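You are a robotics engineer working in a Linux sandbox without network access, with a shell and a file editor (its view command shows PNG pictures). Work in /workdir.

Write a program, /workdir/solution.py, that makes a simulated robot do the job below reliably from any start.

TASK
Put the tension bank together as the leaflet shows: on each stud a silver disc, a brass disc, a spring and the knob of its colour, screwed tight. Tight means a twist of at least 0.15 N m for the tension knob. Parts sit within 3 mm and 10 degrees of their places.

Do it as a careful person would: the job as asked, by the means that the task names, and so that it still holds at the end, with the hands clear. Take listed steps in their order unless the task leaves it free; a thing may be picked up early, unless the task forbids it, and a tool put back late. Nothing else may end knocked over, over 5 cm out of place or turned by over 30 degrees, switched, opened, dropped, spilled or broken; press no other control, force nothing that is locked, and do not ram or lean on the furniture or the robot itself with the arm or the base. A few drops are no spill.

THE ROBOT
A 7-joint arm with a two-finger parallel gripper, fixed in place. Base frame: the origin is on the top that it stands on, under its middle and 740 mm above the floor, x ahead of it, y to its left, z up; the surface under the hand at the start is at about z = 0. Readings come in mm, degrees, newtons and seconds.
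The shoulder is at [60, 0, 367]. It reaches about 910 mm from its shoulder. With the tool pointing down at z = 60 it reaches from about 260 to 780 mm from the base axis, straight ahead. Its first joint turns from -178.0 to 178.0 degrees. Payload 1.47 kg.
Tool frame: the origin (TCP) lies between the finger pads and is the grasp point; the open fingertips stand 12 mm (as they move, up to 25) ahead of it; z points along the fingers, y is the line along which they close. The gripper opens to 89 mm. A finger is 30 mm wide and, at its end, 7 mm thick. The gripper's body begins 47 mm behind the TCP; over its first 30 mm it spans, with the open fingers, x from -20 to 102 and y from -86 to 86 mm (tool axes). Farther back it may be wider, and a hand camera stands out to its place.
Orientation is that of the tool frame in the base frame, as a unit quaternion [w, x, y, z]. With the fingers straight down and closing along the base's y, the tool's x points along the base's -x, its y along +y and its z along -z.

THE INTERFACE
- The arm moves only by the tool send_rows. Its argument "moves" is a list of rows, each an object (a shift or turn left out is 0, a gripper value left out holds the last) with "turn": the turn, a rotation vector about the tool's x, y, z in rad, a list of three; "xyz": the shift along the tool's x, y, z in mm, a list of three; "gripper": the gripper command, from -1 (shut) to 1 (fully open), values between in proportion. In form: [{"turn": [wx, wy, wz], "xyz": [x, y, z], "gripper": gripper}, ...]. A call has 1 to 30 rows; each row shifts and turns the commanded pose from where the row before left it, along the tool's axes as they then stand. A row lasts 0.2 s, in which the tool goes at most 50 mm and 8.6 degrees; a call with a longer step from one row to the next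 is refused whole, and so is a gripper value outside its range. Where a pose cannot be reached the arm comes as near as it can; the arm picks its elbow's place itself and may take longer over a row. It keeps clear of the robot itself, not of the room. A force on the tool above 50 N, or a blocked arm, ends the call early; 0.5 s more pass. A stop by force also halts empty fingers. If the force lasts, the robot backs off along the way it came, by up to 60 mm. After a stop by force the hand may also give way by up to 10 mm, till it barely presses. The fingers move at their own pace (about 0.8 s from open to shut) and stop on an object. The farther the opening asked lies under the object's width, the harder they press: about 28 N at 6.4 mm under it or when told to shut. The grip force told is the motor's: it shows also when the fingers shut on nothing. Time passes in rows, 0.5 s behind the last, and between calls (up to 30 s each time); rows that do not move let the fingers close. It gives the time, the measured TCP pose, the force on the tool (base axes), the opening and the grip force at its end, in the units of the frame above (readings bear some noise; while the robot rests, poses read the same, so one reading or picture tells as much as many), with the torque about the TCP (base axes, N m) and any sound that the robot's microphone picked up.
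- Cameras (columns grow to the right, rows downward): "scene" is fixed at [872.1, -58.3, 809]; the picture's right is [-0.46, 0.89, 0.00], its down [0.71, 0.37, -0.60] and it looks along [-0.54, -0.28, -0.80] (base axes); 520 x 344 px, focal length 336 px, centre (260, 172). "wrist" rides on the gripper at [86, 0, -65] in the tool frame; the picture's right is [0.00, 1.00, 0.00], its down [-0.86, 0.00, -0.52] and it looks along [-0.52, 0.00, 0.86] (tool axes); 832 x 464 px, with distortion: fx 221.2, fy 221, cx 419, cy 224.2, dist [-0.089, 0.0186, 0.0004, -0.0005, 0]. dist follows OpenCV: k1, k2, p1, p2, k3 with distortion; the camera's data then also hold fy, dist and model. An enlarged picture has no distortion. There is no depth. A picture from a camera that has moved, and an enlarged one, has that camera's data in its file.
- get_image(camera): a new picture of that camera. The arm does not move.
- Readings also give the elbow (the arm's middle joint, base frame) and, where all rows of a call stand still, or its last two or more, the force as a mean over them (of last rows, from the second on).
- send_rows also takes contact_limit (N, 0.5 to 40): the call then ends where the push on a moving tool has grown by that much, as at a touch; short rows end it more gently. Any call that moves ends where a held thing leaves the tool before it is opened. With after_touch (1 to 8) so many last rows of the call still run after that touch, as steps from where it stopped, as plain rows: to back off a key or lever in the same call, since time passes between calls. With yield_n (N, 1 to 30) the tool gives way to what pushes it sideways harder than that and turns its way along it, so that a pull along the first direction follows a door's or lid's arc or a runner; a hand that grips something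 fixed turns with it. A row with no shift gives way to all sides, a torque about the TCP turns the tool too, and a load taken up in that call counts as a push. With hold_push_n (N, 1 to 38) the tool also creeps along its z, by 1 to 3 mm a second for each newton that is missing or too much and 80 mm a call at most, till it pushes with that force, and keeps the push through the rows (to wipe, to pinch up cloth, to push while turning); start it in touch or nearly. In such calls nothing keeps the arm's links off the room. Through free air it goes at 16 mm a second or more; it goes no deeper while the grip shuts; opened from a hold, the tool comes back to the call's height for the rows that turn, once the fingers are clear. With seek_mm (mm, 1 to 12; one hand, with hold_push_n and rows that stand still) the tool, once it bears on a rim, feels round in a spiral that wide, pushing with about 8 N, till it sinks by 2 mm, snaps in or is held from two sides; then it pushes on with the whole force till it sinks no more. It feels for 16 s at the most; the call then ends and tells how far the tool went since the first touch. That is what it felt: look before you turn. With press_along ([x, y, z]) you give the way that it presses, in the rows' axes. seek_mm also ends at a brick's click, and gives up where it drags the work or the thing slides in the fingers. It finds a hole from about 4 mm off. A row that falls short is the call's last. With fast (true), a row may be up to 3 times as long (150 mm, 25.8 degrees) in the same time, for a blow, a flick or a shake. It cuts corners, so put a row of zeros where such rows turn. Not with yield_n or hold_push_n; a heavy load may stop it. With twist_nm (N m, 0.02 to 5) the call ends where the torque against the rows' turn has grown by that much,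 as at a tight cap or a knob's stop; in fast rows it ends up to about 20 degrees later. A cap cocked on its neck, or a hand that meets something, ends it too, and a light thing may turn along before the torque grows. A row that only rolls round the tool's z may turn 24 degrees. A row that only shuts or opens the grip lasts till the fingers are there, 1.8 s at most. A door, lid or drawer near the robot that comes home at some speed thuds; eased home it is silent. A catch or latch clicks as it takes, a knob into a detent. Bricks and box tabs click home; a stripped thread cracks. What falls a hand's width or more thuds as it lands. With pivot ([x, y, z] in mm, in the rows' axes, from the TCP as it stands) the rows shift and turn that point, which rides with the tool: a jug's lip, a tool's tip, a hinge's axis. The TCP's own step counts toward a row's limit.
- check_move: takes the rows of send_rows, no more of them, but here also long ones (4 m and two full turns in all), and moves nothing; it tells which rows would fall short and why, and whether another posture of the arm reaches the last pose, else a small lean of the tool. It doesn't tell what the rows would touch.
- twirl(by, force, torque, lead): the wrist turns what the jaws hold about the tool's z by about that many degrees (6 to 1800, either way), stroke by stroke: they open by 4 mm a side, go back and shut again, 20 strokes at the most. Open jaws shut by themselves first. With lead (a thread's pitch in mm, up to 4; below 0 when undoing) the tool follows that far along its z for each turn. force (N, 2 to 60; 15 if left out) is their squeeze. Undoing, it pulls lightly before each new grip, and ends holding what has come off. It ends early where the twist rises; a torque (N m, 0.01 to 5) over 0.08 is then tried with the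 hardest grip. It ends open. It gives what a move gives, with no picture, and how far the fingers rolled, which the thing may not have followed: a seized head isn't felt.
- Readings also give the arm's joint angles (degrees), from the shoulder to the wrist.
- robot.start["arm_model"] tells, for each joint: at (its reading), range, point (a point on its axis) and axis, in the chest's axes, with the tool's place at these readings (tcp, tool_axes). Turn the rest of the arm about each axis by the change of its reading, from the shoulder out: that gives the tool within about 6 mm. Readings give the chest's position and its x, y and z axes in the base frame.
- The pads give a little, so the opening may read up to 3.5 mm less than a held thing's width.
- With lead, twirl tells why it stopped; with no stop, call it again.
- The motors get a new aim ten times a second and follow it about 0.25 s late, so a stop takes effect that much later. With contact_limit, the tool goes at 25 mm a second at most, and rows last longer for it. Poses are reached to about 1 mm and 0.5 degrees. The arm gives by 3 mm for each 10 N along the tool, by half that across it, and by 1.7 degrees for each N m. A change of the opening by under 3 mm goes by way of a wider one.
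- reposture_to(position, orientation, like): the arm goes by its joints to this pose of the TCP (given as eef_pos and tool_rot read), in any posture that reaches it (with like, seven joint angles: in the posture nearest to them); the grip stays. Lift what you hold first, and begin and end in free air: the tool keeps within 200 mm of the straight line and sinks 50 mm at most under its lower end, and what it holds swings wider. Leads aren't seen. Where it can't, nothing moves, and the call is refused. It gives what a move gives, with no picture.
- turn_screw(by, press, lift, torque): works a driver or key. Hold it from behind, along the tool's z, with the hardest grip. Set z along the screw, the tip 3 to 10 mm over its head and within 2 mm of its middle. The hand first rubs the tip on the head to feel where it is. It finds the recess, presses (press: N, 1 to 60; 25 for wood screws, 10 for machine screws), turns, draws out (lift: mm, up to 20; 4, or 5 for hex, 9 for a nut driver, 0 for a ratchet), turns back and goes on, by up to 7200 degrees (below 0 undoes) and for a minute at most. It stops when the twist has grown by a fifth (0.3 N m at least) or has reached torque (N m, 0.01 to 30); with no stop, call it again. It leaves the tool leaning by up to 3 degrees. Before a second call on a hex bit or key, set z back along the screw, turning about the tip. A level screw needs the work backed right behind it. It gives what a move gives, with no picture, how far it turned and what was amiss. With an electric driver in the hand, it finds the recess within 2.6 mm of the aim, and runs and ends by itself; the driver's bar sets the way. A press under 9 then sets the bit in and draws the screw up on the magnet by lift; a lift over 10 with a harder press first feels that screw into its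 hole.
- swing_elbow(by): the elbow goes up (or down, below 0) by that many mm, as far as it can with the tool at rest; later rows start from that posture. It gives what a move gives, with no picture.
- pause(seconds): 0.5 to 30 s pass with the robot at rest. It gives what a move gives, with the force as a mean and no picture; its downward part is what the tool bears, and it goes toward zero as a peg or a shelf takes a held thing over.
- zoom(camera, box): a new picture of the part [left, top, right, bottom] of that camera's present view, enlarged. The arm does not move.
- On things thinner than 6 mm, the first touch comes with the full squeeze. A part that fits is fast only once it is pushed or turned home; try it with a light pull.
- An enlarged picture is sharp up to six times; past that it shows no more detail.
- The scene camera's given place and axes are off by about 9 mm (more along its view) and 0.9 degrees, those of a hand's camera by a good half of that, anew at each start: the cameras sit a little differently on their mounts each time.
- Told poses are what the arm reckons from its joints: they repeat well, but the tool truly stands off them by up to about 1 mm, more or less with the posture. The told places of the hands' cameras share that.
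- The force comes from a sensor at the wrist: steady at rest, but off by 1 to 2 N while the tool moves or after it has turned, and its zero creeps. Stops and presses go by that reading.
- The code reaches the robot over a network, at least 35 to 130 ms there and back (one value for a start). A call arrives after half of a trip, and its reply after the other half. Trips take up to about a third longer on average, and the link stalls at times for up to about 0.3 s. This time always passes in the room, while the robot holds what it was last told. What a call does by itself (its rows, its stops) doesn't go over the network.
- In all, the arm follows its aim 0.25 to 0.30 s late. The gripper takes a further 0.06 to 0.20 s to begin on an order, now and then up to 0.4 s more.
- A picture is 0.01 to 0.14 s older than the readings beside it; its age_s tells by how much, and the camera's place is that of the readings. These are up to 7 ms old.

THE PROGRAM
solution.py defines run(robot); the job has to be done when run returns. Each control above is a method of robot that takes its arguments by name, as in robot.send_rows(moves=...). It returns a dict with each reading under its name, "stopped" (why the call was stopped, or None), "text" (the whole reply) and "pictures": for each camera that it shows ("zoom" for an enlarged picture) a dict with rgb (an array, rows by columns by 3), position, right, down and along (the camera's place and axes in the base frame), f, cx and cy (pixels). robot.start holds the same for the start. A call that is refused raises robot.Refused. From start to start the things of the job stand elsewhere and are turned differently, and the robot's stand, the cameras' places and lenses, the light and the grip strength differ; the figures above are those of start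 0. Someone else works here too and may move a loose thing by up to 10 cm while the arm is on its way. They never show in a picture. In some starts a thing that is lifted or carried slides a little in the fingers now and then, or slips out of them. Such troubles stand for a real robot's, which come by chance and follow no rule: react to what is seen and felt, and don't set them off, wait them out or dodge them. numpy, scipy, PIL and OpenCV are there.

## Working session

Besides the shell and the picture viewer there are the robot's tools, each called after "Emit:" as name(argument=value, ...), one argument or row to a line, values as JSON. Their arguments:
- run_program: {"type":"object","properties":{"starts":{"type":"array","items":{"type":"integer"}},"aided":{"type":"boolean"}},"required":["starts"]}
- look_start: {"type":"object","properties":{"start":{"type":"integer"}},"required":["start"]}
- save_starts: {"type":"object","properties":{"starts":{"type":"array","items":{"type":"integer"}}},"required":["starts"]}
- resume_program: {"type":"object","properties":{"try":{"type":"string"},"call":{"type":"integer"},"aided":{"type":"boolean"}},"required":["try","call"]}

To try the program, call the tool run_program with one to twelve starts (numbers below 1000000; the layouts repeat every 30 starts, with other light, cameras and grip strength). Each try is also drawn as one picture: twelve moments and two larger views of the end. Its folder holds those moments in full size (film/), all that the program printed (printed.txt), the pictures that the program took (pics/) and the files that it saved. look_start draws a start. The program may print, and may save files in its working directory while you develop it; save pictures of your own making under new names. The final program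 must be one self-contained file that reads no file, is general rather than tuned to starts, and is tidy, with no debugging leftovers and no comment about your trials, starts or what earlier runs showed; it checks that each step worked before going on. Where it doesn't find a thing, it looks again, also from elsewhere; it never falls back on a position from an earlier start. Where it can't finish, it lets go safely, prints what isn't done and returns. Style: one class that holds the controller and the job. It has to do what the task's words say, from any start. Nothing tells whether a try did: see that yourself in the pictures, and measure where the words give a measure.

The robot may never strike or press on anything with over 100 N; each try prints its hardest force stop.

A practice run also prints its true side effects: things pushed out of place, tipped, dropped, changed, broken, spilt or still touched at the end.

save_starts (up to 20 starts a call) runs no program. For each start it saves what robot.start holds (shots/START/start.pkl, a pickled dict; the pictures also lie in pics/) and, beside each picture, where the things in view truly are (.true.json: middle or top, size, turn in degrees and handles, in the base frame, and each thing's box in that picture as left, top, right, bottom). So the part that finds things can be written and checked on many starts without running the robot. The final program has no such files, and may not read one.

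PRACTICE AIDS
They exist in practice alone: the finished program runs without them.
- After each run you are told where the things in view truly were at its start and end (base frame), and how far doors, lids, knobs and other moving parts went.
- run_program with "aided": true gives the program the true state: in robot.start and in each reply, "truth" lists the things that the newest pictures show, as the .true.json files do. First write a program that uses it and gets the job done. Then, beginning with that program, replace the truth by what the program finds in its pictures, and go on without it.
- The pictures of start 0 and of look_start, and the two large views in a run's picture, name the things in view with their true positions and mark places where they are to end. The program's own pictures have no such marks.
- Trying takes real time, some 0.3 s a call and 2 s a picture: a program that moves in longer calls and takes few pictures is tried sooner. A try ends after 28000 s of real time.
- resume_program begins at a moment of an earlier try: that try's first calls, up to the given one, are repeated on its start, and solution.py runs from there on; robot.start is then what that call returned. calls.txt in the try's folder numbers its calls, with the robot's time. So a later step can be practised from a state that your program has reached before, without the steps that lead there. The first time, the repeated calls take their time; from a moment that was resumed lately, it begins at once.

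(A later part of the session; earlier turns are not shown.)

```bash
cd /workdir && sed -n 1,420p dev/src/f_job.py
```

```text
    def measure_leaflet(self):
        """Narrow the room kept free for the leaflet to where its edges are seen."""
        middle = to_room(self.board, [0, 220, 120])
        self.face(middle, 380, wrap(self.board.yaw + 90 - bearing(middle)), tilt=50)
        view = self.look()
        fine = edge_field(view.rgb, 1.0) * view.clear
        share = (np.arange(30) + 0.5) / 30
        corners = np.array([[-1, 0, 0], [1, 0, 0], [1, 0, 1], [-1, 0, 1]]) * [LEAFLET_WIDTH / 2, 0, LEAFLET_LENGTH]
        sides = np.roll(corners, -1, 0) - corners
        border = (corners[:, None] + share[:, None] * sides[:, None]).reshape(-1, 3)
        ahead = border + np.repeat(unit(sides), len(share), 0)

        def rate(guesses, edges):
            axes = leaning(guesses[:, 2], guesses[:, 3]).swapaxes(1, 2)
            origins = (guesses[:, :3] * [1, 1, 0])[:, None]
            pixels, ends = (project(view, to_room(self.board, p @ axes + origins)) @ [1, 1j] for p in (border, ahead))
            normals = 1j * (ends - pixels) / np.abs(ends - pixels)
            return (pick_pixels(edges, pixels) * np.conj(normals) ** 2).real.mean(1)

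        guesses = np.column_stack(table_of(np.arange(-100, 101, 5), np.arange(145, 176, 5), np.arange(-4, 5, 2), [28]))
        fits = [refine(lambda guesses: rate(guesses, fine), guess, (3, 3, 1, 1))
                for guess in guesses[np.argsort(-rate(guesses, blur_field(fine, 2.5)))[:8]]]
        (x, y, yaw, lean), score = max(fits, key=lambda fit: fit[1])
        if score > 0.4:
            self.leaflet = Record(origin=np.array([x, y, 0]), yaw=yaw, lean=lean, width=LEAFLET_WIDTH)

    def identify(self, views, kind, near):
        """The part that the views show near a point, if any; brass and yellow look alike from afar."""
        kinds = ("brass", "yellow") if kind in ("brass", "yellow") else (kind,)
        part = max((locate(views, k, near, self.support(k, near)) for k in kinds), key=lambda fit: fit.score)
        if kind == "silver" and any(looks_yellow(view, part.centre) for view in views):
            return self.identify(views, "brass", near)
        return part if part.score > SHAPES[part.kind].least_score else None

    def notice(self, view):
        """Add the loose parts that a view shows to those known."""
        hidden = [label + box_points((-17, 17, -9, 9, 0, 1), 40) for label in LABELS]
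        hidden += [box_points((x - 17, x + 17, -17, 17, PLATE_TOP, top_of(stack[-1]) + 2), 60)
                   for x, stack in zip(STUD_X, self.stacks) if stack]
        grid = to_room(self.board, level_grid(np.arange(-470.0, 470), np.arange(-390.0, 340), 17.0))
        rgb, clear = resample(masked(view, [to_room(self.bank, points) for points in hidden]), grid)
        inside = cv2.erode(clear.astype(np.uint8), disc(6)) > 0
        for kind, pixel in likely_spots(rgb, clear):
            point = grid[pixel]
            sight = np.linspace(point, view.origin, 40)[:-2]
            if (inside[pixel] and unit(view.origin - point)[2] > 0.62 and self.furniture_distance(sight).min() > 4
                    and not self.parts_near(point, 17)):
                part = self.identify([view], kind, point)
                if part and not self.parts_near(part.centre, 15):
                    self.parts.append(part)

    def parts_near(self, point, distance):
        return [part for part in self.parts if np.linalg.norm((part.centre - point)[:2]) < distance]

    def forget(self, part):
        self.parts = [other for other in self.parts if other is not part]

    def scan(self, point, distance=300, twist=0.0):
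        try:
            self.face(point * [1, 1, 0] + 10 * UP, distance, twist, tilt=10)
        except Setback:
            return
        self.notice(self.look())

    def survey(self):
        for x, y in ((-260, 110), (0, 20), (260, 110), (250, -190), (0, -190), (-250, -190)):
            self.scan(to_room(self.board, [x, y, 0]))

    def choose(self, kind):
        """The best known part of a kind; where none is known, look closer and from other sides."""
        places = [to_room(self.board, [x, y, 0]) for y in (0, -200, 180) for x in (0, -180, 180, 340, -340)]
        while True:
            for wanted in (kind, {"brass": "yellow", "yellow": "brass"}.get(kind)):
                fitting = [part for part in self.parts if part.kind == wanted and (wanted == kind or not part.sure)]
                if fitting:
                    return max(fitting, key=lambda part: part.score - 0.1 * part.tries + 0.1 * part.axis[2])
            if not places:
                raise Missing(f"found no loose {NAMES[kind]}")
            self.scan(places.pop(0), 220, twist=40 * (len(places) % 3 - 1))

    def examine(self, part):
        """Look at a part from above and bring what is known of it up to date; return that view."""
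        self.face(part.centre, 175)
        view = self.look(part.centre, 60)
        seen = self.identify([view], part.kind, part.centre)
        if seen is None:
            self.forget(part)
            self.notice(view)
            self.scan(part.centre, 260)
            raise Setback(f"a {NAMES[part.kind]} is not where it was")
        part.kind, part.centre, part.axis, part.sure = seen.kind, seen.centre, seen.axis, True
        self.notice(view)
        self.settle(part, 12.0)
        return view

    def settle(self, part, doubt):
        """Stand a nearly level part level on its support, if that is within doubt of its measured height."""
        if abs(part.axis[2]) > np.cos(np.radians(11)):
            part.axis = UP * np.sign(part.axis[2])
            height = self.support(part.kind, part.centre) + SHAPES[part.kind].half
            if abs(height - part.centre[2]) < doubt:
                part.centre = np.array([*part.centre[:2], height])
                return True
        return False

    # ------------------------------------------------------------ picking up

    def grasp_poses(self, part):
        """Poses in which the pads would close on a part, the best first. The hand likes to stay as it is
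        turned. A grasp that is askew to the part's axis comes last: it only serves to fetch the part."""
        shape, side = SHAPES[part.kind], bearing(part.centre)
        width, point = 2 * shape.radius, part.centre + shape.grip * part.axis
        turns = np.column_stack(table_of(np.arange(-150, 151, 5), np.arange(-35, 66, 5)))
        turns = np.vstack([[wrap(self.pose[3] - side), self.pose[4]], turns])
        workable = self.workable(poses_with([0, 0, fingertip(width) - 6], point, side + turns[:, 0], turns[:, 1]))
        choices, shifts, depths = table_of(np.flatnonzero(workable), [0, -5, 5, -8, 8, -11, 11, -13, 13],
                                           [7, 6, 4.5, 3, 2, 1])
        twists, tilts = turns[choices.astype(int)].T
        pads = np.column_stack([shifts, 0 * shifts, fingertip(width) - depths])
        poses = poses_with(pads, point, side + twists, tilts)
        held_axes = part.axis @ tool_axes(side + twists, tilts)
        askew, gaps, uprights = np.abs(held_axes[:, 1]), self.floor_gaps(poses, width), upright_tilt(held_axes)
        cost = (((tilts - 3) / 22) ** 2 + np.minimum(((uprights - 3) / 25) ** 2, 4)
                + np.maximum(np.abs(uprights - 12) - 48, 0) / 1.5
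                + (twists / 90) ** 2 * (1 + (tilts / 20) ** 2) + (shifts / 10) ** 4 + np.abs(shifts) / 10
                + 0.15 * (7 - depths) ** 2 + 1.5 * (choices > 0) + 2 * (gaps < 1.2)
                + np.where(askew < SQUARE, (askew / 0.1) ** 2, 90 + 20 * askew))
        for heading in part.failed_headings:
            cost += 6 * np.cos(np.radians(poses[:, 3] - heading)) ** 8
        usable = (gaps > 0.3) & ((askew < 0.45) | (part.kind not in DISCS))
        return poses[usable][np.argsort(cost[usable])]

    def floor_gaps(self, poses, width):
        """How far the fingertips are over what lies under them."""
        ends = np.column_stack(table_of([-15, 0, 15], np.outer([-1, 1], [width / 2, width / 2 + 13]), fingertip(width)))
        ends = ends @ tool_axes(poses[:, 3], poses[:, 4]).swapaxes(1, 2) + poses[:, None, :3]
        return np.min(ends[..., 2] - self.ground(ends), 1)

    def grasps(self, part):
        """Grasps that leave the hand room, as (pose, opening); roomy ones first."""
        poses, width = self.grasp_poses(part), 2 * SHAPES[part.kind].radius
        for spare, margin, among, count in ((18, 4, 60, 20), (18, 0, 600, 80), (10, 0, len(poses), 1500)):
            ranks = np.unique(np.geomspace(1, max(among, 1), count).astype(int)) - 1
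            for pose in poses[ranks[ranks < len(poses)]]:
                way = np.linspace(raised(pose, 0.8), aloft(pose), 5)
                if (self.clearance(way[0], width, width + spare + 2 * margin, part) >= 0
                        and self.clearance(way, width, width + spare, part) >= 0):
                    yield pose, width + spare

    def approach(self, part):
        """Choose a grasp and wait just over it; return it, and whether that took a move."""
        for pose, opening in islice(self.grasps(part), 12):
            if opening != self.opening:
                self.set_opening(opening)
            over = raised(pose, 38)
            if np.linalg.norm((over - self.pose)[:3]) < 12 and np.abs(wrap(over - self.pose)[3:]).max() < 1.5:
                if self.in_reach(pose):
                    return pose, False
            elif self.travel(aloft(pose), opening) and self.in_reach(pose):
                self.move(over)
                return pose, True
        raise Setback(f"found no way to take a {NAMES[part.kind]}")

    def pick(self, kind):
        part = self.choose(kind)
        part.tries += 1
        from_above = self.examine(part)
        if part.kind != kind:
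            raise Setback(f"what looked like a {NAMES[kind]} is a {NAMES[part.kind]}")
        pose, moved = self.approach(part)
        for _ in range(4):
            view = self.look(part.centre, 40)
            seen = locate([view, from_above], kind, part.centre, self.support(kind, part.centre), slack=6)
            if seen.score < SHAPES[kind].least_score:
                raise Setback(f"a {NAMES[kind]} has moved")
            part.centre, part.axis = seen.centre, seen.axis
            if self.settle(part, 5.0):
                seen = fit_part([close_up(view, part.centre, kind)], kind, part.centre, part.axis, (1.5, 1.5, 0), 0)
                part.centre = seen.centre
            pose, moved = self.approach(part)
            if not moved:
                break
        self.close_on(part, pose)

    def close_on(self, part, pose):
        """Go down to a grasp and shut the fingers; for a flat part, first feel for what it lies on."""
        opening, full = self.opening, 2 * SHAPES[part.kind].radius
        extra = 5 if self.floor_gaps(pose[None], full)[0] < 1.5 else 0
        part.failed_headings.append(pose[3])
        self.move(raised(pose, 24))
        if not self.move(raised(pose, -extra), step=2, touch=4) and self.pose[2] > pose[2] + 2.5:
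            raise Setback(f"a finger touched something on the way down to a {NAMES[part.kind]}")
        width = self.set_opening(0)
        at, axes = tool_reading(self.reply)
        axis = part.axis @ axes
        square = abs(axis[1]) < SQUARE + 0.02
        if not (full - 3 if square and part.kind != "spring" else 12) < width < full + (2 if square else 5):
            self.set_opening(opening)
            raise Setback(f"the fingers did not close across a {NAMES[part.kind]}")
        self.forget(part)
        self.held = Record(kind=part.kind, width=width, centre=(part.centre - at) @ axes * [1, 0, 1],
                           axis=unit(axis * [1, not square, 1]))
        self.move(raised(self.pose, 8), step=4)

    # ------------------------------------------------------------ putting down

    def holds(self):
        return self.held is not None and self.reply["gripper_width"] > self.held.width - 6

    def check_hold(self):
        if not self.holds():
            raise Setback(f"a {NAMES[self.held.kind]} slipped out")

    def study_hold(self, view):
        """Measure how the part lies in the fingers; it may have slid down or swung between them."""
        held, (at, axes) = self.held, view.tool
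        patch = close_up(view, at + axes @ held.centre, held.kind)
        patch.origin, patch.axes = (patch.origin - at) @ axes, axes.T @ patch.axes
        fits = []
        for slide, swing in zip(*table_of([0, 3, 6], [0, -25, 25, -50, 50])):
            axis = Rotation.from_euler("y", swing, degrees=True).apply(held.axis)
            shift, lean, doubt = ((2, 0.5, 2), 8, 0.1) if swing else ((0.6, 0.4, 1.5), 1.5, 0.004 * slide)
            fits.append(fit_part([patch], held.kind, held.centre - slide * UP @ axes, axis, shift, lean, trust=0.012))
            fits[-1].score -= doubt
        best = max(fits, key=lambda fit: fit.score)
        if best.score < SHAPES[held.kind].least_score - 0.12:
            raise Setback(f"cannot see how a {NAMES[held.kind]} lies in the fingers")
        held.centre, held.axis = best.centre, best.axis

    def over_stud(self, index, foot, heading, tilt):
        """The pose in which the held part's foot is at a height on a stud's line."""
        middle = self.stud(index, foot + SHAPES[self.held.kind].half)
        return poses_with(self.held.centre, middle, [heading], [tilt])[0]

    def release_height(self, index, heading, tilt):
        """The lowest that the held part can be brought on a stud with room to open the fingers."""
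        held = self.held
        lowest = THREAD_START + 1 if held.kind in COLOURS else SHAPES[held.kind].seat + 1.5
        for foot in np.arange(lowest, THREAD_START + 2.1, 1.0):
            pose = self.over_stud(index, foot, heading, tilt)
            if self.clearance(pose, held.width, held.width + 14, self.stacks[index]) >= 0:
                return foot
        return None

    def carry_to_stud(self, index):
        """Hold the part upright over a stud; tell whether that can be done."""
        tilt, side = upright_tilt(self.held.axis), bearing(self.stud(index, 0))
        if not -38 < tilt < 48 or abs(self.held.axis[1]) > SQUARE:
            return False
        options = []
        for twist in np.arange(-90, 91, 15.0):
            foot = self.release_height(index, side + twist, tilt)
            if foot is not None and self.workable(self.over_stud(index, foot, side + twist, tilt)[None])[0]:
                options.append((foot / 3 + (twist / 60) ** 2 * (1 + (tilt / 15) ** 2), side + twist, foot))
        return any(self.travel(self.over_stud(index, HOVER, heading, tilt), self.held.width)
                   and self.in_reach(self.over_stud(index, foot, heading, tilt))
                   for _, heading, foot in sorted(options))

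    def feel_for_hole(self, level):
        """Lower the held part past a stud's tip, which it meets in the pose given. Where it bears on
        the tip, lift it and try the likeliest place close by; return the offset that worked."""
        offsets = np.column_stack(table_of(np.arange(-3.5, 3.6, 0.25), np.arange(-3.5, 3.6, 0.25), [0], [0], [0]))
        chances = np.exp(-np.sum(offsets ** 2, 1) / 5)
        for _ in range(12):
            offset = offsets[chances.argmax()]
            self.move(raised(level + offset, 4), step=20)
            self.check_hold()
            if self.move(raised(level + offset, -5), step=1.5, touch=4) or self.pose[2] < level[2] - 3.5:
                return offset
            for tried, doubt in (((self.pose - level) * [1, 1, 0, 0, 0], 0.9), (offset, 0.4)):
                chances *= 1 - doubt * np.exp(-np.sum((offsets - tried) ** 2, 1) / 0.9)
            self.move(raised(self.pose, 4))
        return None

    def thread_on(self, index):
        """Lower the held part on to a stud and let go; tell whether it could be held upright there."""
        refound = False
        for _ in range(6):
            if not self.carry_to_stud(index):
                return False
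            self.check_hold()
            expected = self.stud(index, 50)
            view = self.look(expected, 80)
            self.study_hold(view)
            if not self.follow_bank(view, index) and not refound:
                self.refind_bank(index)
                refound = True
                continue
            heading, tilt = self.pose[3], upright_tilt(self.held.axis)
            if np.linalg.norm(self.stud(index, 50) - expected) > 3 or abs(tilt - self.pose[4]) > 6:
                continue
            tilt = self.pose[4] if abs(tilt - self.pose[4]) < 2.5 else tilt
            foot = self.release_height(index, heading, tilt) or THREAD_START + 1
            offset = self.feel_for_hole(self.over_stud(index, STUD_TOP, heading, tilt))
            if offset is not None:
                self.move(self.over_stud(index, foot, heading, tilt) + offset, step=3, touch=4)
                self.set_opening(self.held.width + 14)
                clear = self.over_stud(index, HOVER, heading, tilt)
                self.held = None
                self.move(clear)
                return True
        raise Setback(f"a {NAMES[self.held.kind]} would not go on to its stud")

    def resting_places(self):
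        """Poses in which to let go of the held part over a free piece of the mat, the best first.
        It is turned so that it settles upright if the hand can turn that far, else as far as it can."""
        held, shape = self.held, SHAPES[self.held.kind]
        wish = upright_tilt(held.axis)
        xs, ys, twists, leans = table_of(np.arange(-360, 361, 30), [-150, -120, -90, 90], [0, -45, 45],
                                         np.arange(0, 150, 5))
        spots = to_room(self.board, np.column_stack([xs, ys, 0 * xs]))
        headings, tilts = bearing(spots) + twists, wish - np.sign(wish - 14) * leans
        axes = tool_axes(headings, tilts)
        corners = np.vstack([box_points(box, 500) for box in hand_boxes(held.width, held.width + 14)])
        heights = stands_above(shape, axes @ held.axis)
        drops = np.maximum(3.2 - heights - (axes[:, 2] @ (corners - held.centre).T).min(1), 0.5)
        spots[:, 2] = MAT_TOP + heights + drops
        things = self.uprights(None)
        room = (np.linalg.norm(spots[:, None, :2] - things[:, :2], axis=-1) - things[:, 2]).min(1)
        room = np.minimum(room, box_distance(to_frame(self.bank, spots) * [1, 1, 0], PLATE))
        radius = np.linalg.norm((spots - SHOULDER)[:, :2], axis=1)
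        cost = (drops / 3 + leans / 8 + 25 * (leans > shape.steady) + np.abs(twists) / 30
                + np.abs(radius - 520) / 80 - np.minimum(room, 70) / 12)
        usable = (room > 35) & (radius < 680) & (drops < 40) & (tilts > -56) & (tilts < 80)
        poses = poses_with(held.centre, spots, headings, tilts)[usable][np.argsort(cost[usable])]
        return poses[self.workable(poses)]

    def set_down(self):
        held = self.held
        clear = (pose for pose in self.resting_places() if self.clearance(pose, held.width, held.width + 14) >= 0)
        for pose in islice(clear, 30):
            if self.travel(aloft(pose), held.width) and self.in_reach(pose):
                self.move(raised(pose, 25))
                self.move(pose, step=2.5, touch=4)
                self.set_opening(held.width + 14)
                at, axes = tool_reading(self.reply)
                self.held = None
                self.move(raised(self.pose, 50), step=15)
                self.scan(at + axes @ held.centre, 200)
                return
        raise Setback(f"found no free place for a {NAMES[held.kind]}")

    def foot_on_stud(self, kind, index):
        """The height of a part's foot on a stud, seen from here or else from other sides; None if it is not there."""
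        shape = SHAPES[kind]
        centres = np.array([self.stud(index, foot + shape.half) for foot in np.arange(shape.seat, STUD_TOP + 1)])
        for twist in (None, 50, -50):
            if twist is not None:
                self.face(centres[0], 170, twist, tilt=-15)
            view = self.look(centres[3], 45)
            patches = [close_up(view, centres.mean(0), kind, half=42)]
            scores = agreement(patches[0], 0, shape, centres, np.tile(UP, (len(centres), 1)))
            fits = [fit_part(patches, kind, centre, UP, (0.7, 0.7, 0.7), 2, trust=0.008)
                    for centre in (centres[0], centres[scores.argmax()])]
            seen = max(fits, key=lambda fit: fit.score - 0.005 * fit.centre[2])
            if seen.score > shape.least_score - 0.1:
                return seen.centre[2] - shape.half
        return None

    # ------------------------------------------------------------ the job

    def tighten(self, index):
        """Screw a knob down until it holds the twist asked for."""
        kind, opening = COLOURS[index], 2 * KNOB.radius + 16
        heading = bearing(self.stud(index, 0)) + 70

        def grip(foot):
            return np.r_[self.stud(index, foot + 2 + fingertip(2 * KNOB.radius)), heading, 0]

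        self.set_opening(opening)
        if not self.travel(grip(HOVER - 5), opening):
            raise Setback("found no way to a knob on its stud")
        self.follow_bank(self.look(self.stud(index, 40), 80), index)
        foot = self.foot_on_stud(kind, index)
        if foot is None or not self.travel(grip(HOVER - 5), opening):
            self.refind_bank(index)
            raise Setback(f"cannot get at the {NAMES[kind]} on its stud")
        if not self.move(grip(foot), step=4, touch=4):
            raise Setback("a finger touched a knob on its stud")
        for _ in range(4):
            self.reply = self.robot.twirl(by=1200, force=15, torque=TIGHT + 0.1, lead=1.0)
            self.adopt_reading()
            if self.reply["stopped"]:
                break
        twist = self.felt_twist(opening)
        self.move(raised(self.pose, 45))
        foot = self.foot_on_stud(kind, index)
        if twist < TIGHT + 0.03 or foot is None or foot > KNOB.seat + 2.5:
            raise Setback(f"the {NAMES[kind]} is not tight yet")

    def felt_twist(self, opening):
        """Grip a knob, turn it on little by little, and return the twist that it holds."""
        self.move(self.pose + [0, 0, 0, np.clip(self.reply["joint angles"][6] - 60, 0, 120), 0])
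        free = self.reply["wrist_torque"][2]
        self.set_opening(0)
        twists = [0.0]
        while len(twists) < 12 and np.mean(twists[-2:]) < TIGHT + 0.06:
            self.move(self.pose - [0, 0, 0, 2, 0])
            twists.append(self.reply["wrist_torque"][2] - free)
        self.set_opening(opening)
        self.adopt_reading()
        return np.mean(twists[-2:])

    def recover(self):
        """After a setback: get clear, put down what is held, and look for what has fallen."""
        where = self.pose[:3]
        self.rise()
        if self.holds():
            self.set_down()
        elif self.held:
            self.held = None
            self.set_opening(50)
            self.scan(where, 260)

    def attempt(self, step, *arguments, tries=10):
        """Repeat a step until it works; tell whether it did."""
        for _ in range(tries):
            try:
                if step(*arguments) is not False:
```

```bash
cd /workdir && sed -n 412,470p dev/src/f_job.py; cat dev/src/z_dev.py; cat dev/mk.sh dev/sub.py dev/dl.py
```

```text
            self.held = None
            self.set_opening(50)
            self.scan(where, 260)

    def attempt(self, step, *arguments, tries=10):
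        """Repeat a step until it works; tell whether it did."""
        for _ in range(tries):
            try:
                if step(*arguments) is not False:
                    return True
            except (Setback, self.robot.Refused) as setback:
                print(f"Setback: {setback}")
                if isinstance(setback, Missing):
                    return False
                try:
                    self.recover()
                except (Setback, self.robot.Refused) as further:
                    print(f"Setback: {further}")
        return False

    def mount(self, kind, index):
        """Bring one part on to a stud; a part that lay wrong is only stood up this time."""
        if self.held:
            self.set_down()
        self.pick(kind)
        if not self.thread_on(index):
            self.set_down()
            return False
        if self.foot_on_stud(kind, index) is None:
            self.scan(self.stud(index, 0), 220)
            raise Setback(f"a {NAMES[kind]} is not on its stud")
        self.stacks[index].append(kind)
        return True

    def prepare(self):
        self.find_bank()
        self.calibrate()
        self.measure_leaflet()
        self.survey()

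    def work(self):
        undone = []
        if not self.attempt(self.prepare, tries=3):
            print("Not done: the bank was not found, so nothing is assembled.")
            return
        for layer, name in enumerate(("silver", "brass", "spring", None)):
            for index, colour in enumerate(COLOURS):
                kind = name or colour
                if len(self.stacks[index]) < layer or not self.attempt(self.mount, kind, index):
                    undone.append(f"no {NAMES[kind]} on the {colour} stud")
                elif kind in COLOURS and not self.attempt(self.tighten, index, tries=3):
                    undone.append(f"the {NAMES[kind]} is not tight")
        self.move(raised(self.pose, max(200 - self.pose[2], 0)))
        print("Not done: " + "; ".join(undone) if undone else "The tension bank is assembled and tight.")


def run(robot):
    TensionBank(robot).work()


import pickle, time, traceback, sys
np.set_printoptions(precision=2,suppress=True,linewidth=200)
def log(*a):
    with open('log.txt','a') as f: print(*a,file=f)
def J(a,n=1): return '['+' '.join('%.*f'%(n,v) for v in np.ravel(a))+']'
def P(p): return '%s %s ax%s s%.2f'%(p.kind,J(p.centre),J(p.axis,2),p.score if hasattr(p,'score') else 0)
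class Abort(Exception): pass
LIMIT=14; SKIP=True; CHAOS=True
FITS=[]
_fit=fit_part
def fit_part(*a,**k):
    r=_fit(*a,**k); FITS.append(r); del FITS[:-20]; return r
class Spy:
    def __init__(s,r): s.r=r; s.start=r.start; s.truth=None; s.Refused=r.Refused; s.n=0; s.tq=[]
    def __getattr__(s,n):
        def f(**k):
            s.n+=1; t0=time.time()
            if s.n>1400: raise Abort()
            try: o=getattr(s.r,n)(**k)
            except Exception as e: log('REFUSED',n,str(e)[:300]); raise
            if o.get('pictures'): s.truth=o.get('truth')
            if n=='check_move':
                if 'every row' not in o['text']: log('  check',o['text'][:200])
            elif 'eef_pos' in o:
                s.tq.append(o['wrist_torque'][2])
                x=' | '.join(l for l in o['text'].split('\n') if not l.startswith(('t:','eef_pos','tool_rot','force:','wrist_torque','gripper_width','finger_force','joint angles','elbow:','chest','joints allow','mean force')))
                log('  #%d %s t%.0f r%.1f'%(s.n,n,o['t'],time.time()-t0),J(o['eef_pos']),'q',J(o['joint angles'],0),'w%.1f'%o['gripper_width'],'F',J(o['force']),x.split('; the commanded')[0][:260])
            return o
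        return f
class Dev(TensionBank):
    n=0; bad=0
    def near(s,p):
        if not s.robot.truth: return ''
        u=min(s.robot.truth,key=lambda u:np.linalg.norm(np.array(u['centre'])-p)); return 'TRUE %s d%s tilt %s'%(u['name'],J(np.array(u['centre'])-p),u.get('tilt'))
    def look(s,centre=None,half=45.):
        v=super().look(centre,half); s.n+=1; tag=sys._getframe(1).f_code.co_name
        d=dict(vars(v)); d['rgb']=np.clip(v.rgb*s.white+.5,0,255).astype(np.uint8); d['clear']=np.packbits(v.clear.astype(bool),-1)
        d['rgb']=cv2.imencode('.png',d['rgb'])[1]
        pickle.dump(dict(view=d,white=s.white,tag=tag,centre=centre,truth=s.robot.truth,board=s.board,bank=s.bank,pose=s.pose,q=s.reply['joint angles'],width=s.reply['gripper_width'],held=s.held and vars(s.held),stacks=s.stacks,parts=s.parts,leaflet=s.leaflet,call=s.robot.n,cam=(s.camera_origin,s.camera_axes)),open('v%03d.pkl'%s.n,'wb'))
        log(' pic',s.n,tag,J(s.pose,0))
        return v
    def calibrate(s): super().calibrate(); log('BANK',J(s.bank.origin),'%.2f'%s.bank.yaw,J(s.camera_origin),'grip')
    def measure_leaflet(s): super().measure_leaflet(); log('LEAF',J(s.leaflet.origin),J([s.leaflet.yaw,s.leaflet.lean,s.leaflet.width]))
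    def survey(s):
        super().survey(); log('SURVEY',' '.join(sorted(p.kind for p in s.parts)))
        for p in s.parts: log('   ',P(p))
    def examine(s,p): v=super().examine(p); log('A',P(p),s.near(p.centre)); return v
    def approach(s,p): r=super().approach(p); log('GRASP',P(p),J(r[0]),s.opening,r[1],s.near(p.centre)); return r
    def mount(s,k,i): log('MOUNT',k,i); return super().mount(k,i)
    def set_down(s): log('SETDOWN',P(s.held)); return super().set_down()
    def study_hold(s,v):
        b=P(s.held)
        try: super().study_hold(v)
        finally: log('HOLD',b,'->',P(s.held),J([f.score for f in FITS[-15:]],2),s.near(v.tool[0]+v.tool[1]@s.held.centre))
    fake=0; seen=None
    def pick(s,k):
        if s.seen is None: s.seen=set(); s.rng=np.random.default_rng(int(s.robot.start['pictures']['scene']['rgb'].sum()))
        key=(k,sum(map(len,s.stacks))); s.drop=False
        if CHAOS and key not in s.seen:
            s.seen.add(key); u=s.rng.random()
            if u<0.13: s.fake=1 if k in DISCS else 2; log('CHAOS flip',k)
            elif u<0.45: s.drop=True; log('CHAOS drop',k)
        super().pick(k)
    def grasp_poses(s,p): return super().grasp_poses(Record(**{**vars(p),'axis':-p.axis}) if s.fake else p)
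    def close_on(s,p,pose):
        if s.fake: p.axis=-p.axis; s.fake-=1
        super().close_on(p,pose)
    def thread_on(s,i):
        if s.drop:
            s.drop=False; s.rise(); u=s.rng.uniform(.3,1); g=s.pose.copy(); g[:2]+=u*(s.stud(i,0)-g[:3])[:2]; g[3]=bearing(g)
            if s.travel(g,s.held.width):
                s.set_opening(60); s.set_opening(0); s.bad-=1; raise Setback('chaos')
        return super().thread_on(i)
    def tighten(s,i):
        if not SKIP: super().tighten(i)
    def follow_bank(s,v,i,slack=1.2):
        b=s.stud(i,0); n=sorted(spot_labels(v,s.bank,slack)); r=super().follow_bank(v,i,slack); log('SHIFT',r,n,J(s.stud(i,0)-b,2),'total',J(s.bank.origin-s.board.origin),'%.2f'%(s.bank.yaw-s.board.yaw)); return r
    def feel_for_hole(s,l): n=s.robot.n; r=super().feel_for_hole(l); log('HOLE',s.held.kind,(s.robot.n-n+1)//3,r if r is None else J(r[:2],2)); return r
    def foot_on_stud(s,k,i): n=s.n; r=super().foot_on_stud(k,i); log('SITS',k,r and '%.1f'%(r-SHAPES[k].seat),'views',s.n-n,J([f.score for f in FITS[-2:]],2)); return r
    def felt_twist(s,p): n=len(s.robot.tq); r=super().felt_twist(p); log('TWIST %.2f'%r,J(s.robot.tq[n:],2),'grip %.0f'%0); return r
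    def recover(s):
        log('SETBACK',traceback.format_exc().strip().split('\n')[-1]); s.bad+=1
        if s.bad>LIMIT: raise Abort()
        super().recover()
def run(robot):
    try: Dev(Spy(robot)).work()
    except Abort: print('ABORTED')
cd /workdir; cat dev/src/{a_geom,b_pics,c_fit,d_find,e_class,f_job}.py ${1:+dev/src/$1.py} > solution.py; python3 -c "import solution"; python3 -m pyflakes solution.py 2>/dev/null; date
import glob
def sub(f,a,b):
    f=glob.glob('/workdir/dev/src/%s*.py'%f)[0]
    s=open(f).read(); assert s.count(a)==1,(f,a,s.count(a)); open(f,'w').write(s.replace(a,b))
import sys; sys.path.insert(0,'/workdir/dev')
import lib, glob, pickle, time
from lib import montage
exec(''.join(open('/workdir/dev/src/%s.py'%n).read() for n in ('a_geom','b_pics','c_fit','d_find','e_class','f_job') if glob.glob('/workdir/dev/src/%s.py'%n)))
np.set_printoptions(precision=2,suppress=True,linewidth=200)
def ld(f):
    d=pickle.load(open(f,'rb')); v=Record(**d['view'])
    if v.rgb.ndim<3: v.rgb=cv2.imdecode(v.rgb,1); v.clear=np.unpackbits(v.clear,-1)[:,:v.rgb.shape[1]]
    v.rgb=v.rgb.astype(np.float32)/d['white']; v.clear=v.clear.astype(np.float32); d['view']=v; d['f']=f
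    if 'bank' not in d: d['bank']=d['board']=Record(origin=d['origin'],yaw=d['yaw'])
    return Record(**d)
def ctl(d):
    s=int(d.f.split('start')[1].split('/')[0]); c=TensionBank(Record(start=lib.start(s%30))); c.bank,c.board,c.stacks=d.bank,d.board,d.stacks
    c.parts=[Record(**p) if isinstance(p,dict) else p for p in d.parts]; c.leaflet=Record(**d.leaflet) if isinstance(d.leaflet,dict) else d.leaflet
    c.held=d.held and Record(**d.held); c.pose=d.pose; c.reply=dict(c.reply,**{'joint angles':d.q,'gripper_width':d.width}); c.camera_origin,c.camera_axes=d.cam
    return c
def u8(rgb,g=.75): return np.ascontiguousarray((255*np.clip(rgb/255,0,1)**g).astype(np.uint8))
def shown(v):
    im=u8(v.rgb); c=np.asarray(v.clear)>.5; e=cv2.morphologyEx(c.astype(np.uint8),cv2.MORPH_GRADIENT,disc(1))>0; im[e]=(255,0,0); return im
def draw(v,p,half=34,scale=3):
    pt=close_up(v,p.centre,p.kind,scale,half); im=u8(pt.rgb)
    pts,_,sh,_=outline(SHAPES[p.kind],p.centre[None],p.axis[None],v.origin)
    for x,y in project(pt,pts[0][sh[0]]): cv2.circle(im,(int(round(x)),int(round(y))),0,(255,0,0),1)
    return im
```

```bash
cd /workdir && cat dev/src/b_pics.py dev/src/c_fit.py dev/src/d_find.py
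```

```text
# ---------------------------------------------------------------- pictures

def view_of(picture):
    """A picture with its camera as told; "clear" marks the pixels that the hand leaves free."""
    told = np.array([picture["right"], picture["down"], picture["along"]], float).T
    rgb = np.asarray(picture["rgb"], np.float32)
    return Record(rgb=rgb, clear=np.ones(rgb.shape[:2], np.float32),
                  origin=np.array(picture["position"], float),
                  axes=Rotation.from_matrix(told).as_matrix(),
                  focal=np.array([picture["f"], picture.get("fy", picture["f"])], float),
                  middle=np.array([picture["cx"], picture["cy"]], float),
                  dist=picture.get("dist"))


def project(view, points):
    local = (points - view.origin) @ view.axes
    flat = local[..., :2] / np.maximum(local[..., 2:], 1e-3)
    if view.dist is not None:
        k1, k2, p1, p2, k3 = view.dist
        x, y = np.moveaxis(np.clip(flat, -5, 5), -1, 0)
        r2 = x * x + y * y
        gain = np.maximum(1 + r2 * (k1 + r2 * (k2 + r2 * k3)), 0.6)
        flat = np.stack([x * gain + 2 * p1 * x * y + p2 * (r2 + 2 * x * x),
                         y * gain + 2 * p2 * x * y + p1 * (r2 + 2 * y * y)], -1)
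    return flat * view.focal + view.middle


def blur(image, sigma):
    return cv2.GaussianBlur(image, (0, 0), sigma)


def disc(radius):
    return cv2.getStructuringElement(cv2.MORPH_ELLIPSE, (2 * radius + 1, 2 * radius + 1))


def resample(view, points):
    """What a view shows at a grid of points, and where it shows anything."""
    pixels = np.clip(project(view, points), -9, 9999).astype(np.float32)
    clear = cv2.remap(view.clear, pixels, None, cv2.INTER_LINEAR) > 0.99
    steps = np.linalg.norm(np.diff(pixels, axis=1), axis=-1)[clear[:, 1:]]
    smooth = blur(view.rgb, 0.4 * max(np.median(steps), 1)) if steps.size else view.rgb
    return cv2.remap(smooth, pixels, None, cv2.INTER_LINEAR, borderMode=cv2.BORDER_REPLICATE), clear


def level_grid(xs, ys, height):
    return np.stack(np.broadcast_arrays(xs[None, :], ys[:, None], height), -1).astype(float)


def brightness(rgb):
    return np.log(rgb.mean(-1) + 6)


def tint(rgb):
    """Colour without brightness as a complex number: its angle is the hue, red at zero."""
    r, g, b = np.moveaxis(rgb / (rgb.mean(-1, keepdims=True) + 10), -1, 0)
    return (r - (g + b) / 2) + 1j * np.sqrt(0.75) * (g - b)


HUES = {"red": 0.0, "yellow": 48.0, "brass": 49.0, "green": 135.0, "blue": 220.0}


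def colour_strength(tints, name):
    """How strongly tints show the named colour."""
    seen = tints * np.exp(-1j * np.radians(HUES[name]))
    return np.maximum(seen.real - 1.5 * np.abs(seen.imag), 0).astype(np.float32)


def peaks(score, least, radius):
    """Row and column of the local maxima of a map, the highest first."""
    rows, columns = np.nonzero((score >= cv2.dilate(score, disc(radius))) & (score > least))
    order = np.argsort(-score[rows, columns])
    return list(zip(rows[order], columns[order]))


def spot_bank(view):
    """The frame of the best row of four labels on a bright plate, if there is one."""
    xs, ys = np.arange(-300.0, 900, 2), np.arange(-800.0, 800, 2)
    grid = level_grid(xs, ys, PLATE_TOP)
    rgb, clear = resample(view, grid)
    tints = tint(rgb) - tint(cv2.medianBlur(rgb.astype(np.uint8), 21).astype(np.float32))
    maps = [blur(colour_strength(tints, name) * clear, 1.5) for name in COLOURS]
    light = blur(brightness(rgb), 2)

    def read(image, points):
        return map_coordinates(image, [(points[:, 1] - ys[0]) / 2, (points[:, 0] - xs[0]) / 2], order=1)

    best, best_score = None, 0.14
    yellows, blues = ([grid[p] for p in peaks(m, 0.08, 5)[:40]] for m in (maps[0], maps[3]))
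    for yellow in yellows:
        for blue in blues:
            if abs(np.linalg.norm(blue - yellow) - np.ptp(STUD_X)) > 14:
                continue
            yaw = direction(blue - yellow)
            bank = Record(origin=(yellow + blue) / 2 - turned(yaw) @ LABELS.mean(0), yaw=yaw)
            row = np.linspace(yellow, blue, 4)
            colours = min(read(m, row)[i] for i, m in enumerate(maps))
            plate, before, behind = (np.median(read(light, to_room(bank, LABELS + [0, y, 0]))) for y in (20, -35, 95))
            score = colours * np.clip((plate - max(before, behind)) / 0.3, 0, 1)
            if score > best_score:
                best, best_score = bank, score
    return best


def spot_labels(view, bank, slack):
    """Middles, by stud, of the labels that are near their places and whole to within slack."""
    steps = np.arange(-26.0, 26.1, 0.25)
    seen = {}
    for index, name in enumerate(COLOURS):
        grid = to_room(bank, level_grid(steps, steps, 0.0) + LABELS[index])
        rgb, clear = resample(view, grid)
        strength = blur(colour_strength(tint(rgb), name) * clear, 1.0)
        level = max(np.percentile(strength, 95), 0.2)
        count, blobs, stats, _ = cv2.connectedComponentsWithStats((strength > level / 2).astype(np.uint8))
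        for blob in range(1, count):
            length, depth, area = stats[blob, 2:] * [0.25, 0.25, 0.25 ** 2]
            inside = blobs == blob
            if (np.allclose((length, depth), LABEL_SIZE, atol=slack) and area > (0.93 - 0.03 * slack) * length * depth
                    and clear[cv2.dilate(inside.astype(np.uint8), disc(4)) > 0].all()):
                seen[index] = grid[inside].mean(0)
    return seen


# ---------------------------------------------------------------- outlines

def edge_field(rgb, sigma):
    """Edges as complex numbers: size near 1 on any clear edge, angle twice that of its normal."""
    logs = blur(np.log(rgb + 12), sigma)
    slope = (cv2.Sobel(logs, -1, 1, 0) + 1j * cv2.Sobel(logs, -1, 0, 1)) * (sigma / 8)
    field = np.mean(slope ** 2, -1)
    size = np.abs(field).astype(np.float32)
    return (field / (cv2.dilate(size, disc(int(2 * sigma) + 1)) + 0.02 ** 2)).astype(np.complex64)


def blur_field(field, sigma):
    return blur(field.real, sigma) + 1j * blur(field.imag, sigma)


def likeness(rgb, kind):
    """A map that is higher on a part of this kind than round it; silver has no such look."""
    if kind == "silver":
        return None
    if kind == "spring":
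        return -brightness(rgb)
    return 2 * colour_strength(tint(rgb), kind)


def close_up(view, centre, kind, scale=3.0, half=34):
    """A small picture aimed at a point, with a coarse and a fine map of what outlines show."""
    distance = np.linalg.norm(centre - view.origin)
    along = (centre - view.origin) / distance
    right = unit(np.cross(view.axes[:, 1], along))
    axes = np.column_stack([right, np.cross(along, right), along])
    steps = np.arange(-half * scale, half * scale + 1) / scale
    rgb, clear = resample(view, level_grid(steps, steps, distance) @ axes.T + view.origin)
    grain = max(1.0, 0.6 * scale * distance / view.focal[0])
    edges, look = edge_field(rgb, grain), likeness(rgb, kind)
    if look is not None:
        look = cv2.morphologyEx(blur(look, 0.7), cv2.MORPH_CLOSE, disc(int(1.3 * scale)))
    levels = [Record(edges=1.8 * blur_field(edges, 0.8 * scale), reach=1.8 * scale,
                     look=None if look is None else blur(look, 0.8 * scale)),
              Record(edges=edges, reach=max(0.5 * scale, grain), look=look)]
    return Record(rgb=rgb, clear=clear, levels=levels, origin=view.origin, axes=axes, dist=None,
                  focal=scale * distance, middle=half * scale)


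def outline(shape, centres, axes, eye, count=36):
    """Points, tangents and lengths along the edges that parts show to an eye, and which of
    them lie on the silhouette. Hidden points have no length."""
    sight = eye - centres
    height = dot(sight, axes)
    aside = sight - height * axes + 1e-3
    spread = np.linalg.norm(aside, axis=-1, keepdims=True)
    frames = np.stack([aside / spread, np.cross(axes, aside / spread), axes], 1)
    profile = np.array(shape.profile, float)
    normals = unit(np.diff(profile, axis=0)) @ [[0, -1], [1, 0]]
    turn = np.linspace(0, 2 * np.pi, count, endpoint=False) + np.zeros_like(height)
    cos, sin = np.cos(turn), np.sin(turn)
    facing = [n[0] * (spread * cos - r) + n[1] * (height - h) > 0 for n, (r, h) in zip(normals, profile)]
    pieces, step = [], 2 * np.pi * shape.radius / count
    for (r, h), below, above in zip(profile, facing[:1] + facing, facing + facing[-1:]):
        pieces.append(([r * cos, r * sin, h + 0 * cos], [-step * sin, step * cos, 0 * cos],
                       below | above, below ^ above))
    (r0, h0), (r1, h1), normal = profile[-3], profile[-2], normals[-2]
    graze = (r0 - normal[1] * (height - h0) / normal[0]) / spread
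    share = np.tile((np.arange(6) + 0.5) / 6, 2)
    cos = np.clip(graze, -1, 1) + 0 * share
    sin = np.sqrt(1 - cos ** 2) * np.repeat([1, -1], 6)
    r, h, shown = r0 + share * (r1 - r0), h0 + share * (h1 - h0), np.abs(cos) < 1
    pieces.append(([r * cos, r * sin, h + 0 * cos],
                   [(r1 - r0) / 6 * cos, (r1 - r0) / 6 * sin, (h1 - h0) / 6 + 0 * cos], shown, shown))
    points, tangents, shown, silhouette = (np.concatenate(column, -1) for column in zip(*pieces))
    return (np.moveaxis(points, 0, -1) @ frames + centres[:, None],
            np.moveaxis(tangents, 0, -1) @ frames, shown, silhouette)


def pick_pixels(image, pixels):
    """Values of an image at pixels given as complex numbers."""
    columns, rows = pixels.real.astype(np.float32), pixels.imag.astype(np.float32)
    if np.iscomplexobj(image):
        return pick_pixels(image.real, pixels) + 1j * pick_pixels(image.imag, pixels)
    return cv2.remap(np.ascontiguousarray(image, np.float32), columns, rows, cv2.INTER_LINEAR)


def agreement(patch, level, shape, centres, axes):
    """How well a close-up bears out each of many placings of a part, from 0 to about 1."""
    points, tangents, shown, silhouette = outline(shape, centres, axes, patch.origin)
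    pixels, ends, middles = (project(patch, p) @ [1, 1j] for p in (points, points + tangents, centres))
    length = np.abs(ends - pixels) * shown + 1e-6
    normals = 1j * (ends - pixels) / (np.abs(ends - pixels) + 1e-6)
    weight = length * pick_pixels(patch.clear, pixels)
    maps = patch.levels[level]

    def mean(values, chosen):
        seen = np.sum(weight * chosen, 1)
        return np.sum(weight * chosen * values, 1) / np.maximum(seen, 0.55 * np.sum(length * chosen, 1))

    score = mean((pick_pixels(maps.edges, pixels) * np.conj(normals) ** 2).real, shown)
    if maps.look is None:
        return score
    outward = maps.reach * normals * np.sign(((pixels - middles[:, None]) * np.conj(normals)).real)
    contrast = pick_pixels(maps.look, pixels - outward) - pick_pixels(maps.look, pixels + outward)
    return 0.6 * score + 0.4 * mean(np.tanh(contrast / 0.7), silhouette)


def refine(rate, mean, spread, rounds=10, crowd=160):
    """Climb to a high rating by drawing round the best guesses so far."""
    random = np.random.default_rng(0)
    mean, scatter = np.array(mean, float), np.diag(np.square(spread)).astype(float)
    for _ in range(rounds):
        guesses = random.multivariate_normal(mean, scatter, crowd)
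        guesses[0] = mean
        best = guesses[np.argsort(-rate(guesses))[:crowd // 8]]
        scatter = 0.3 * scatter + 0.7 * (best - mean).T @ (best - mean) / len(best)
        mean = best.mean(0)
    return mean, float(rate(mean[None])[0])


def fit_part(patches, kind, centre, axis, shift, lean, trust=0.0):
    """The placing of a part near a guess that best suits the close-ups.

    shift (x, y, z) and lean tell how far off the guess may be, trust what leaving it costs."""
    first = unit(np.cross(axis, [0.6, 0.8, 0.01]))
    sideways = np.array([first, np.cross(axis, first)])
    spread = np.array([*shift, np.radians(lean), np.radians(lean)]) + 1e-4

    def placings(changes):
        return centre + changes[:, :3], unit(axis + changes[:, 3:] @ sideways)

    def rate(changes, level):
        scores = [agreement(patch, level, SHAPES[kind], *placings(changes)) for patch in patches]
        strays = (changes / spread) ** 2
        return np.mean(scores, 0) - trust * np.log1p(strays).sum(1) - 0.02 * np.maximum(strays[:, 3:].sum(1) - 7, 0)

    rough, _ = refine(lambda changes: rate(changes, 0), np.zeros(5), spread, rounds=6)
    fine, score = refine(lambda changes: rate(changes, 1), rough, np.minimum(spread, [.6, .6, 1, .08, .08]))
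    centres, axes = placings(fine[None])
    return Record(kind=kind, centre=centres[0], axis=axes[0], score=score, sure=False, tries=0,
                  failed_headings=[])


def directions(kind):
    """Ways that a resting part's axis may point: straight up, straight down, and rings between."""
    leans = [22, 158] if kind in DISCS else [28, 60, 90, 105, 148]
    tilts, turns = np.radians(table_of(leans, np.arange(0, 360, 22.5)))
    return np.vstack([UP, -UP, np.column_stack([np.sin(tilts) * np.cos(turns), np.sin(tilts) * np.sin(turns),
                                                np.cos(tilts)])])


def stands_above(shape, axes):
    """How high a part's middle is over its lowest point."""
    radii, heights = np.array(shape.profile, float).T
    upness = axes[..., 2:]
    return np.max(radii * np.sqrt(np.maximum(1 - upness ** 2, 0)) - heights * upness, -1)


def locate(views, kind, near, floor, slack=4.0):
    """The place and axis of a part that the first view shows near a point, however it lies."""
    shape, eye = SHAPES[kind], views[0].origin
    patches = [close_up(view, near, kind) for view in views]
    shifts = np.column_stack(table_of(np.arange(-slack, slack + 1, 2), np.arange(-slack, slack + 1, 2), [0]))
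    seeds = []
    for axis in directions(kind):
        height = floor + stands_above(shape, axis)
        centres = eye + (near - eye) * (height - eye[2]) / (near[2] - eye[2]) + shifts
        scores = np.mean([agreement(p, 0, shape, centres, np.tile(axis, (len(shifts), 1))) for p in patches], 0)
        seeds.append((scores.max(), centres[scores.argmax()], axis))
    chosen = seeds[:2]
    for seed in sorted(seeds[2:], key=lambda seed: -seed[0]):
        if len(chosen) < 6 and all(angle_between(seed[2], other[2]) > 35 for other in chosen[2:]):
            chosen.append(seed)
    rise, level_lean, bonus = (3, 3, 0.03) if len(views) > 1 else (0, 0, 0.08)
    fits = [fit_part(patches, kind, centre, axis, (1.5, 1.5, rise), level_lean if abs(axis[2]) == 1 else 9, 0.004)
            for _, centre, axis in chosen]
    return max(fits, key=lambda fit: fit.score + bonus * (fit.axis[2] > 0.98))


def looks_yellow(view, centre):
    """Whether a disc is of brass, which keeps some of its colour even in a glare."""
    tints = tint(close_up(view, centre, "silver", scale=1.0, half=9).rgb)
    return np.median((tints * np.exp(-1j * np.radians(HUES["brass"]))).real) > 0.09


def likely_spots(rgb, clear):
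    """Kind and pixel of what looks like a part in a plan view of 1 mm to the pixel."""
    tints = tint(rgb)
    spots = []
    for name in COLOURS:
        strength = np.clip(colour_strength(tints, name) - 0.13, 0, 0.25) * clear
        spots += [(name, peak) for peak in peaks(blur(strength, 7), 0.06, 14)]
    offsets = level_grid(np.arange(-22.0, 23), np.arange(-22.0, 23), 0.0) @ [1, 1j, 0]
    ring = np.exp(-(np.abs(offsets) - SILVER.radius) ** 2 / 2)
    ring = ring / ring.sum() * np.exp(2j * np.angle(offsets))
    edges = edge_field(rgb, 1.3) * clear
    rims = cv2.filter2D(edges.real, -1, ring.real) + cv2.filter2D(edges.imag, -1, ring.imag)
    spots += [("silver", peak) for peak in peaks(rims, 0.26, 14)]
    background = cv2.medianBlur(np.clip(rgb.mean(-1), 0, 255).astype(np.uint8), 61)
    dark = np.clip(np.log(background + 6.0) - brightness(rgb), 0, 1) * clear * (np.abs(tints) < 0.35)
    dark = cv2.morphologyEx(cv2.morphologyEx(dark, cv2.MORPH_CLOSE, disc(4)), cv2.MORPH_OPEN, disc(5))
    return spots + [("spring", peak) for peak in peaks(blur(dark, 5), 0.4, 12)]


def masked(view, outlines):
    """The view without what lies within the given sets of points."""
    clear = view.clear.copy()
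    for points in outlines:
        if ((points - view.origin) @ view.axes)[:, 2].min() > 5:
            pixels = np.clip(project(view, points), -9999, 9999).round().astype(np.int32)
            cv2.fillConvexPoly(clear, cv2.convexHull(pixels), 0.0)
    return Record(**{**vars(view), "clear": clear})
```

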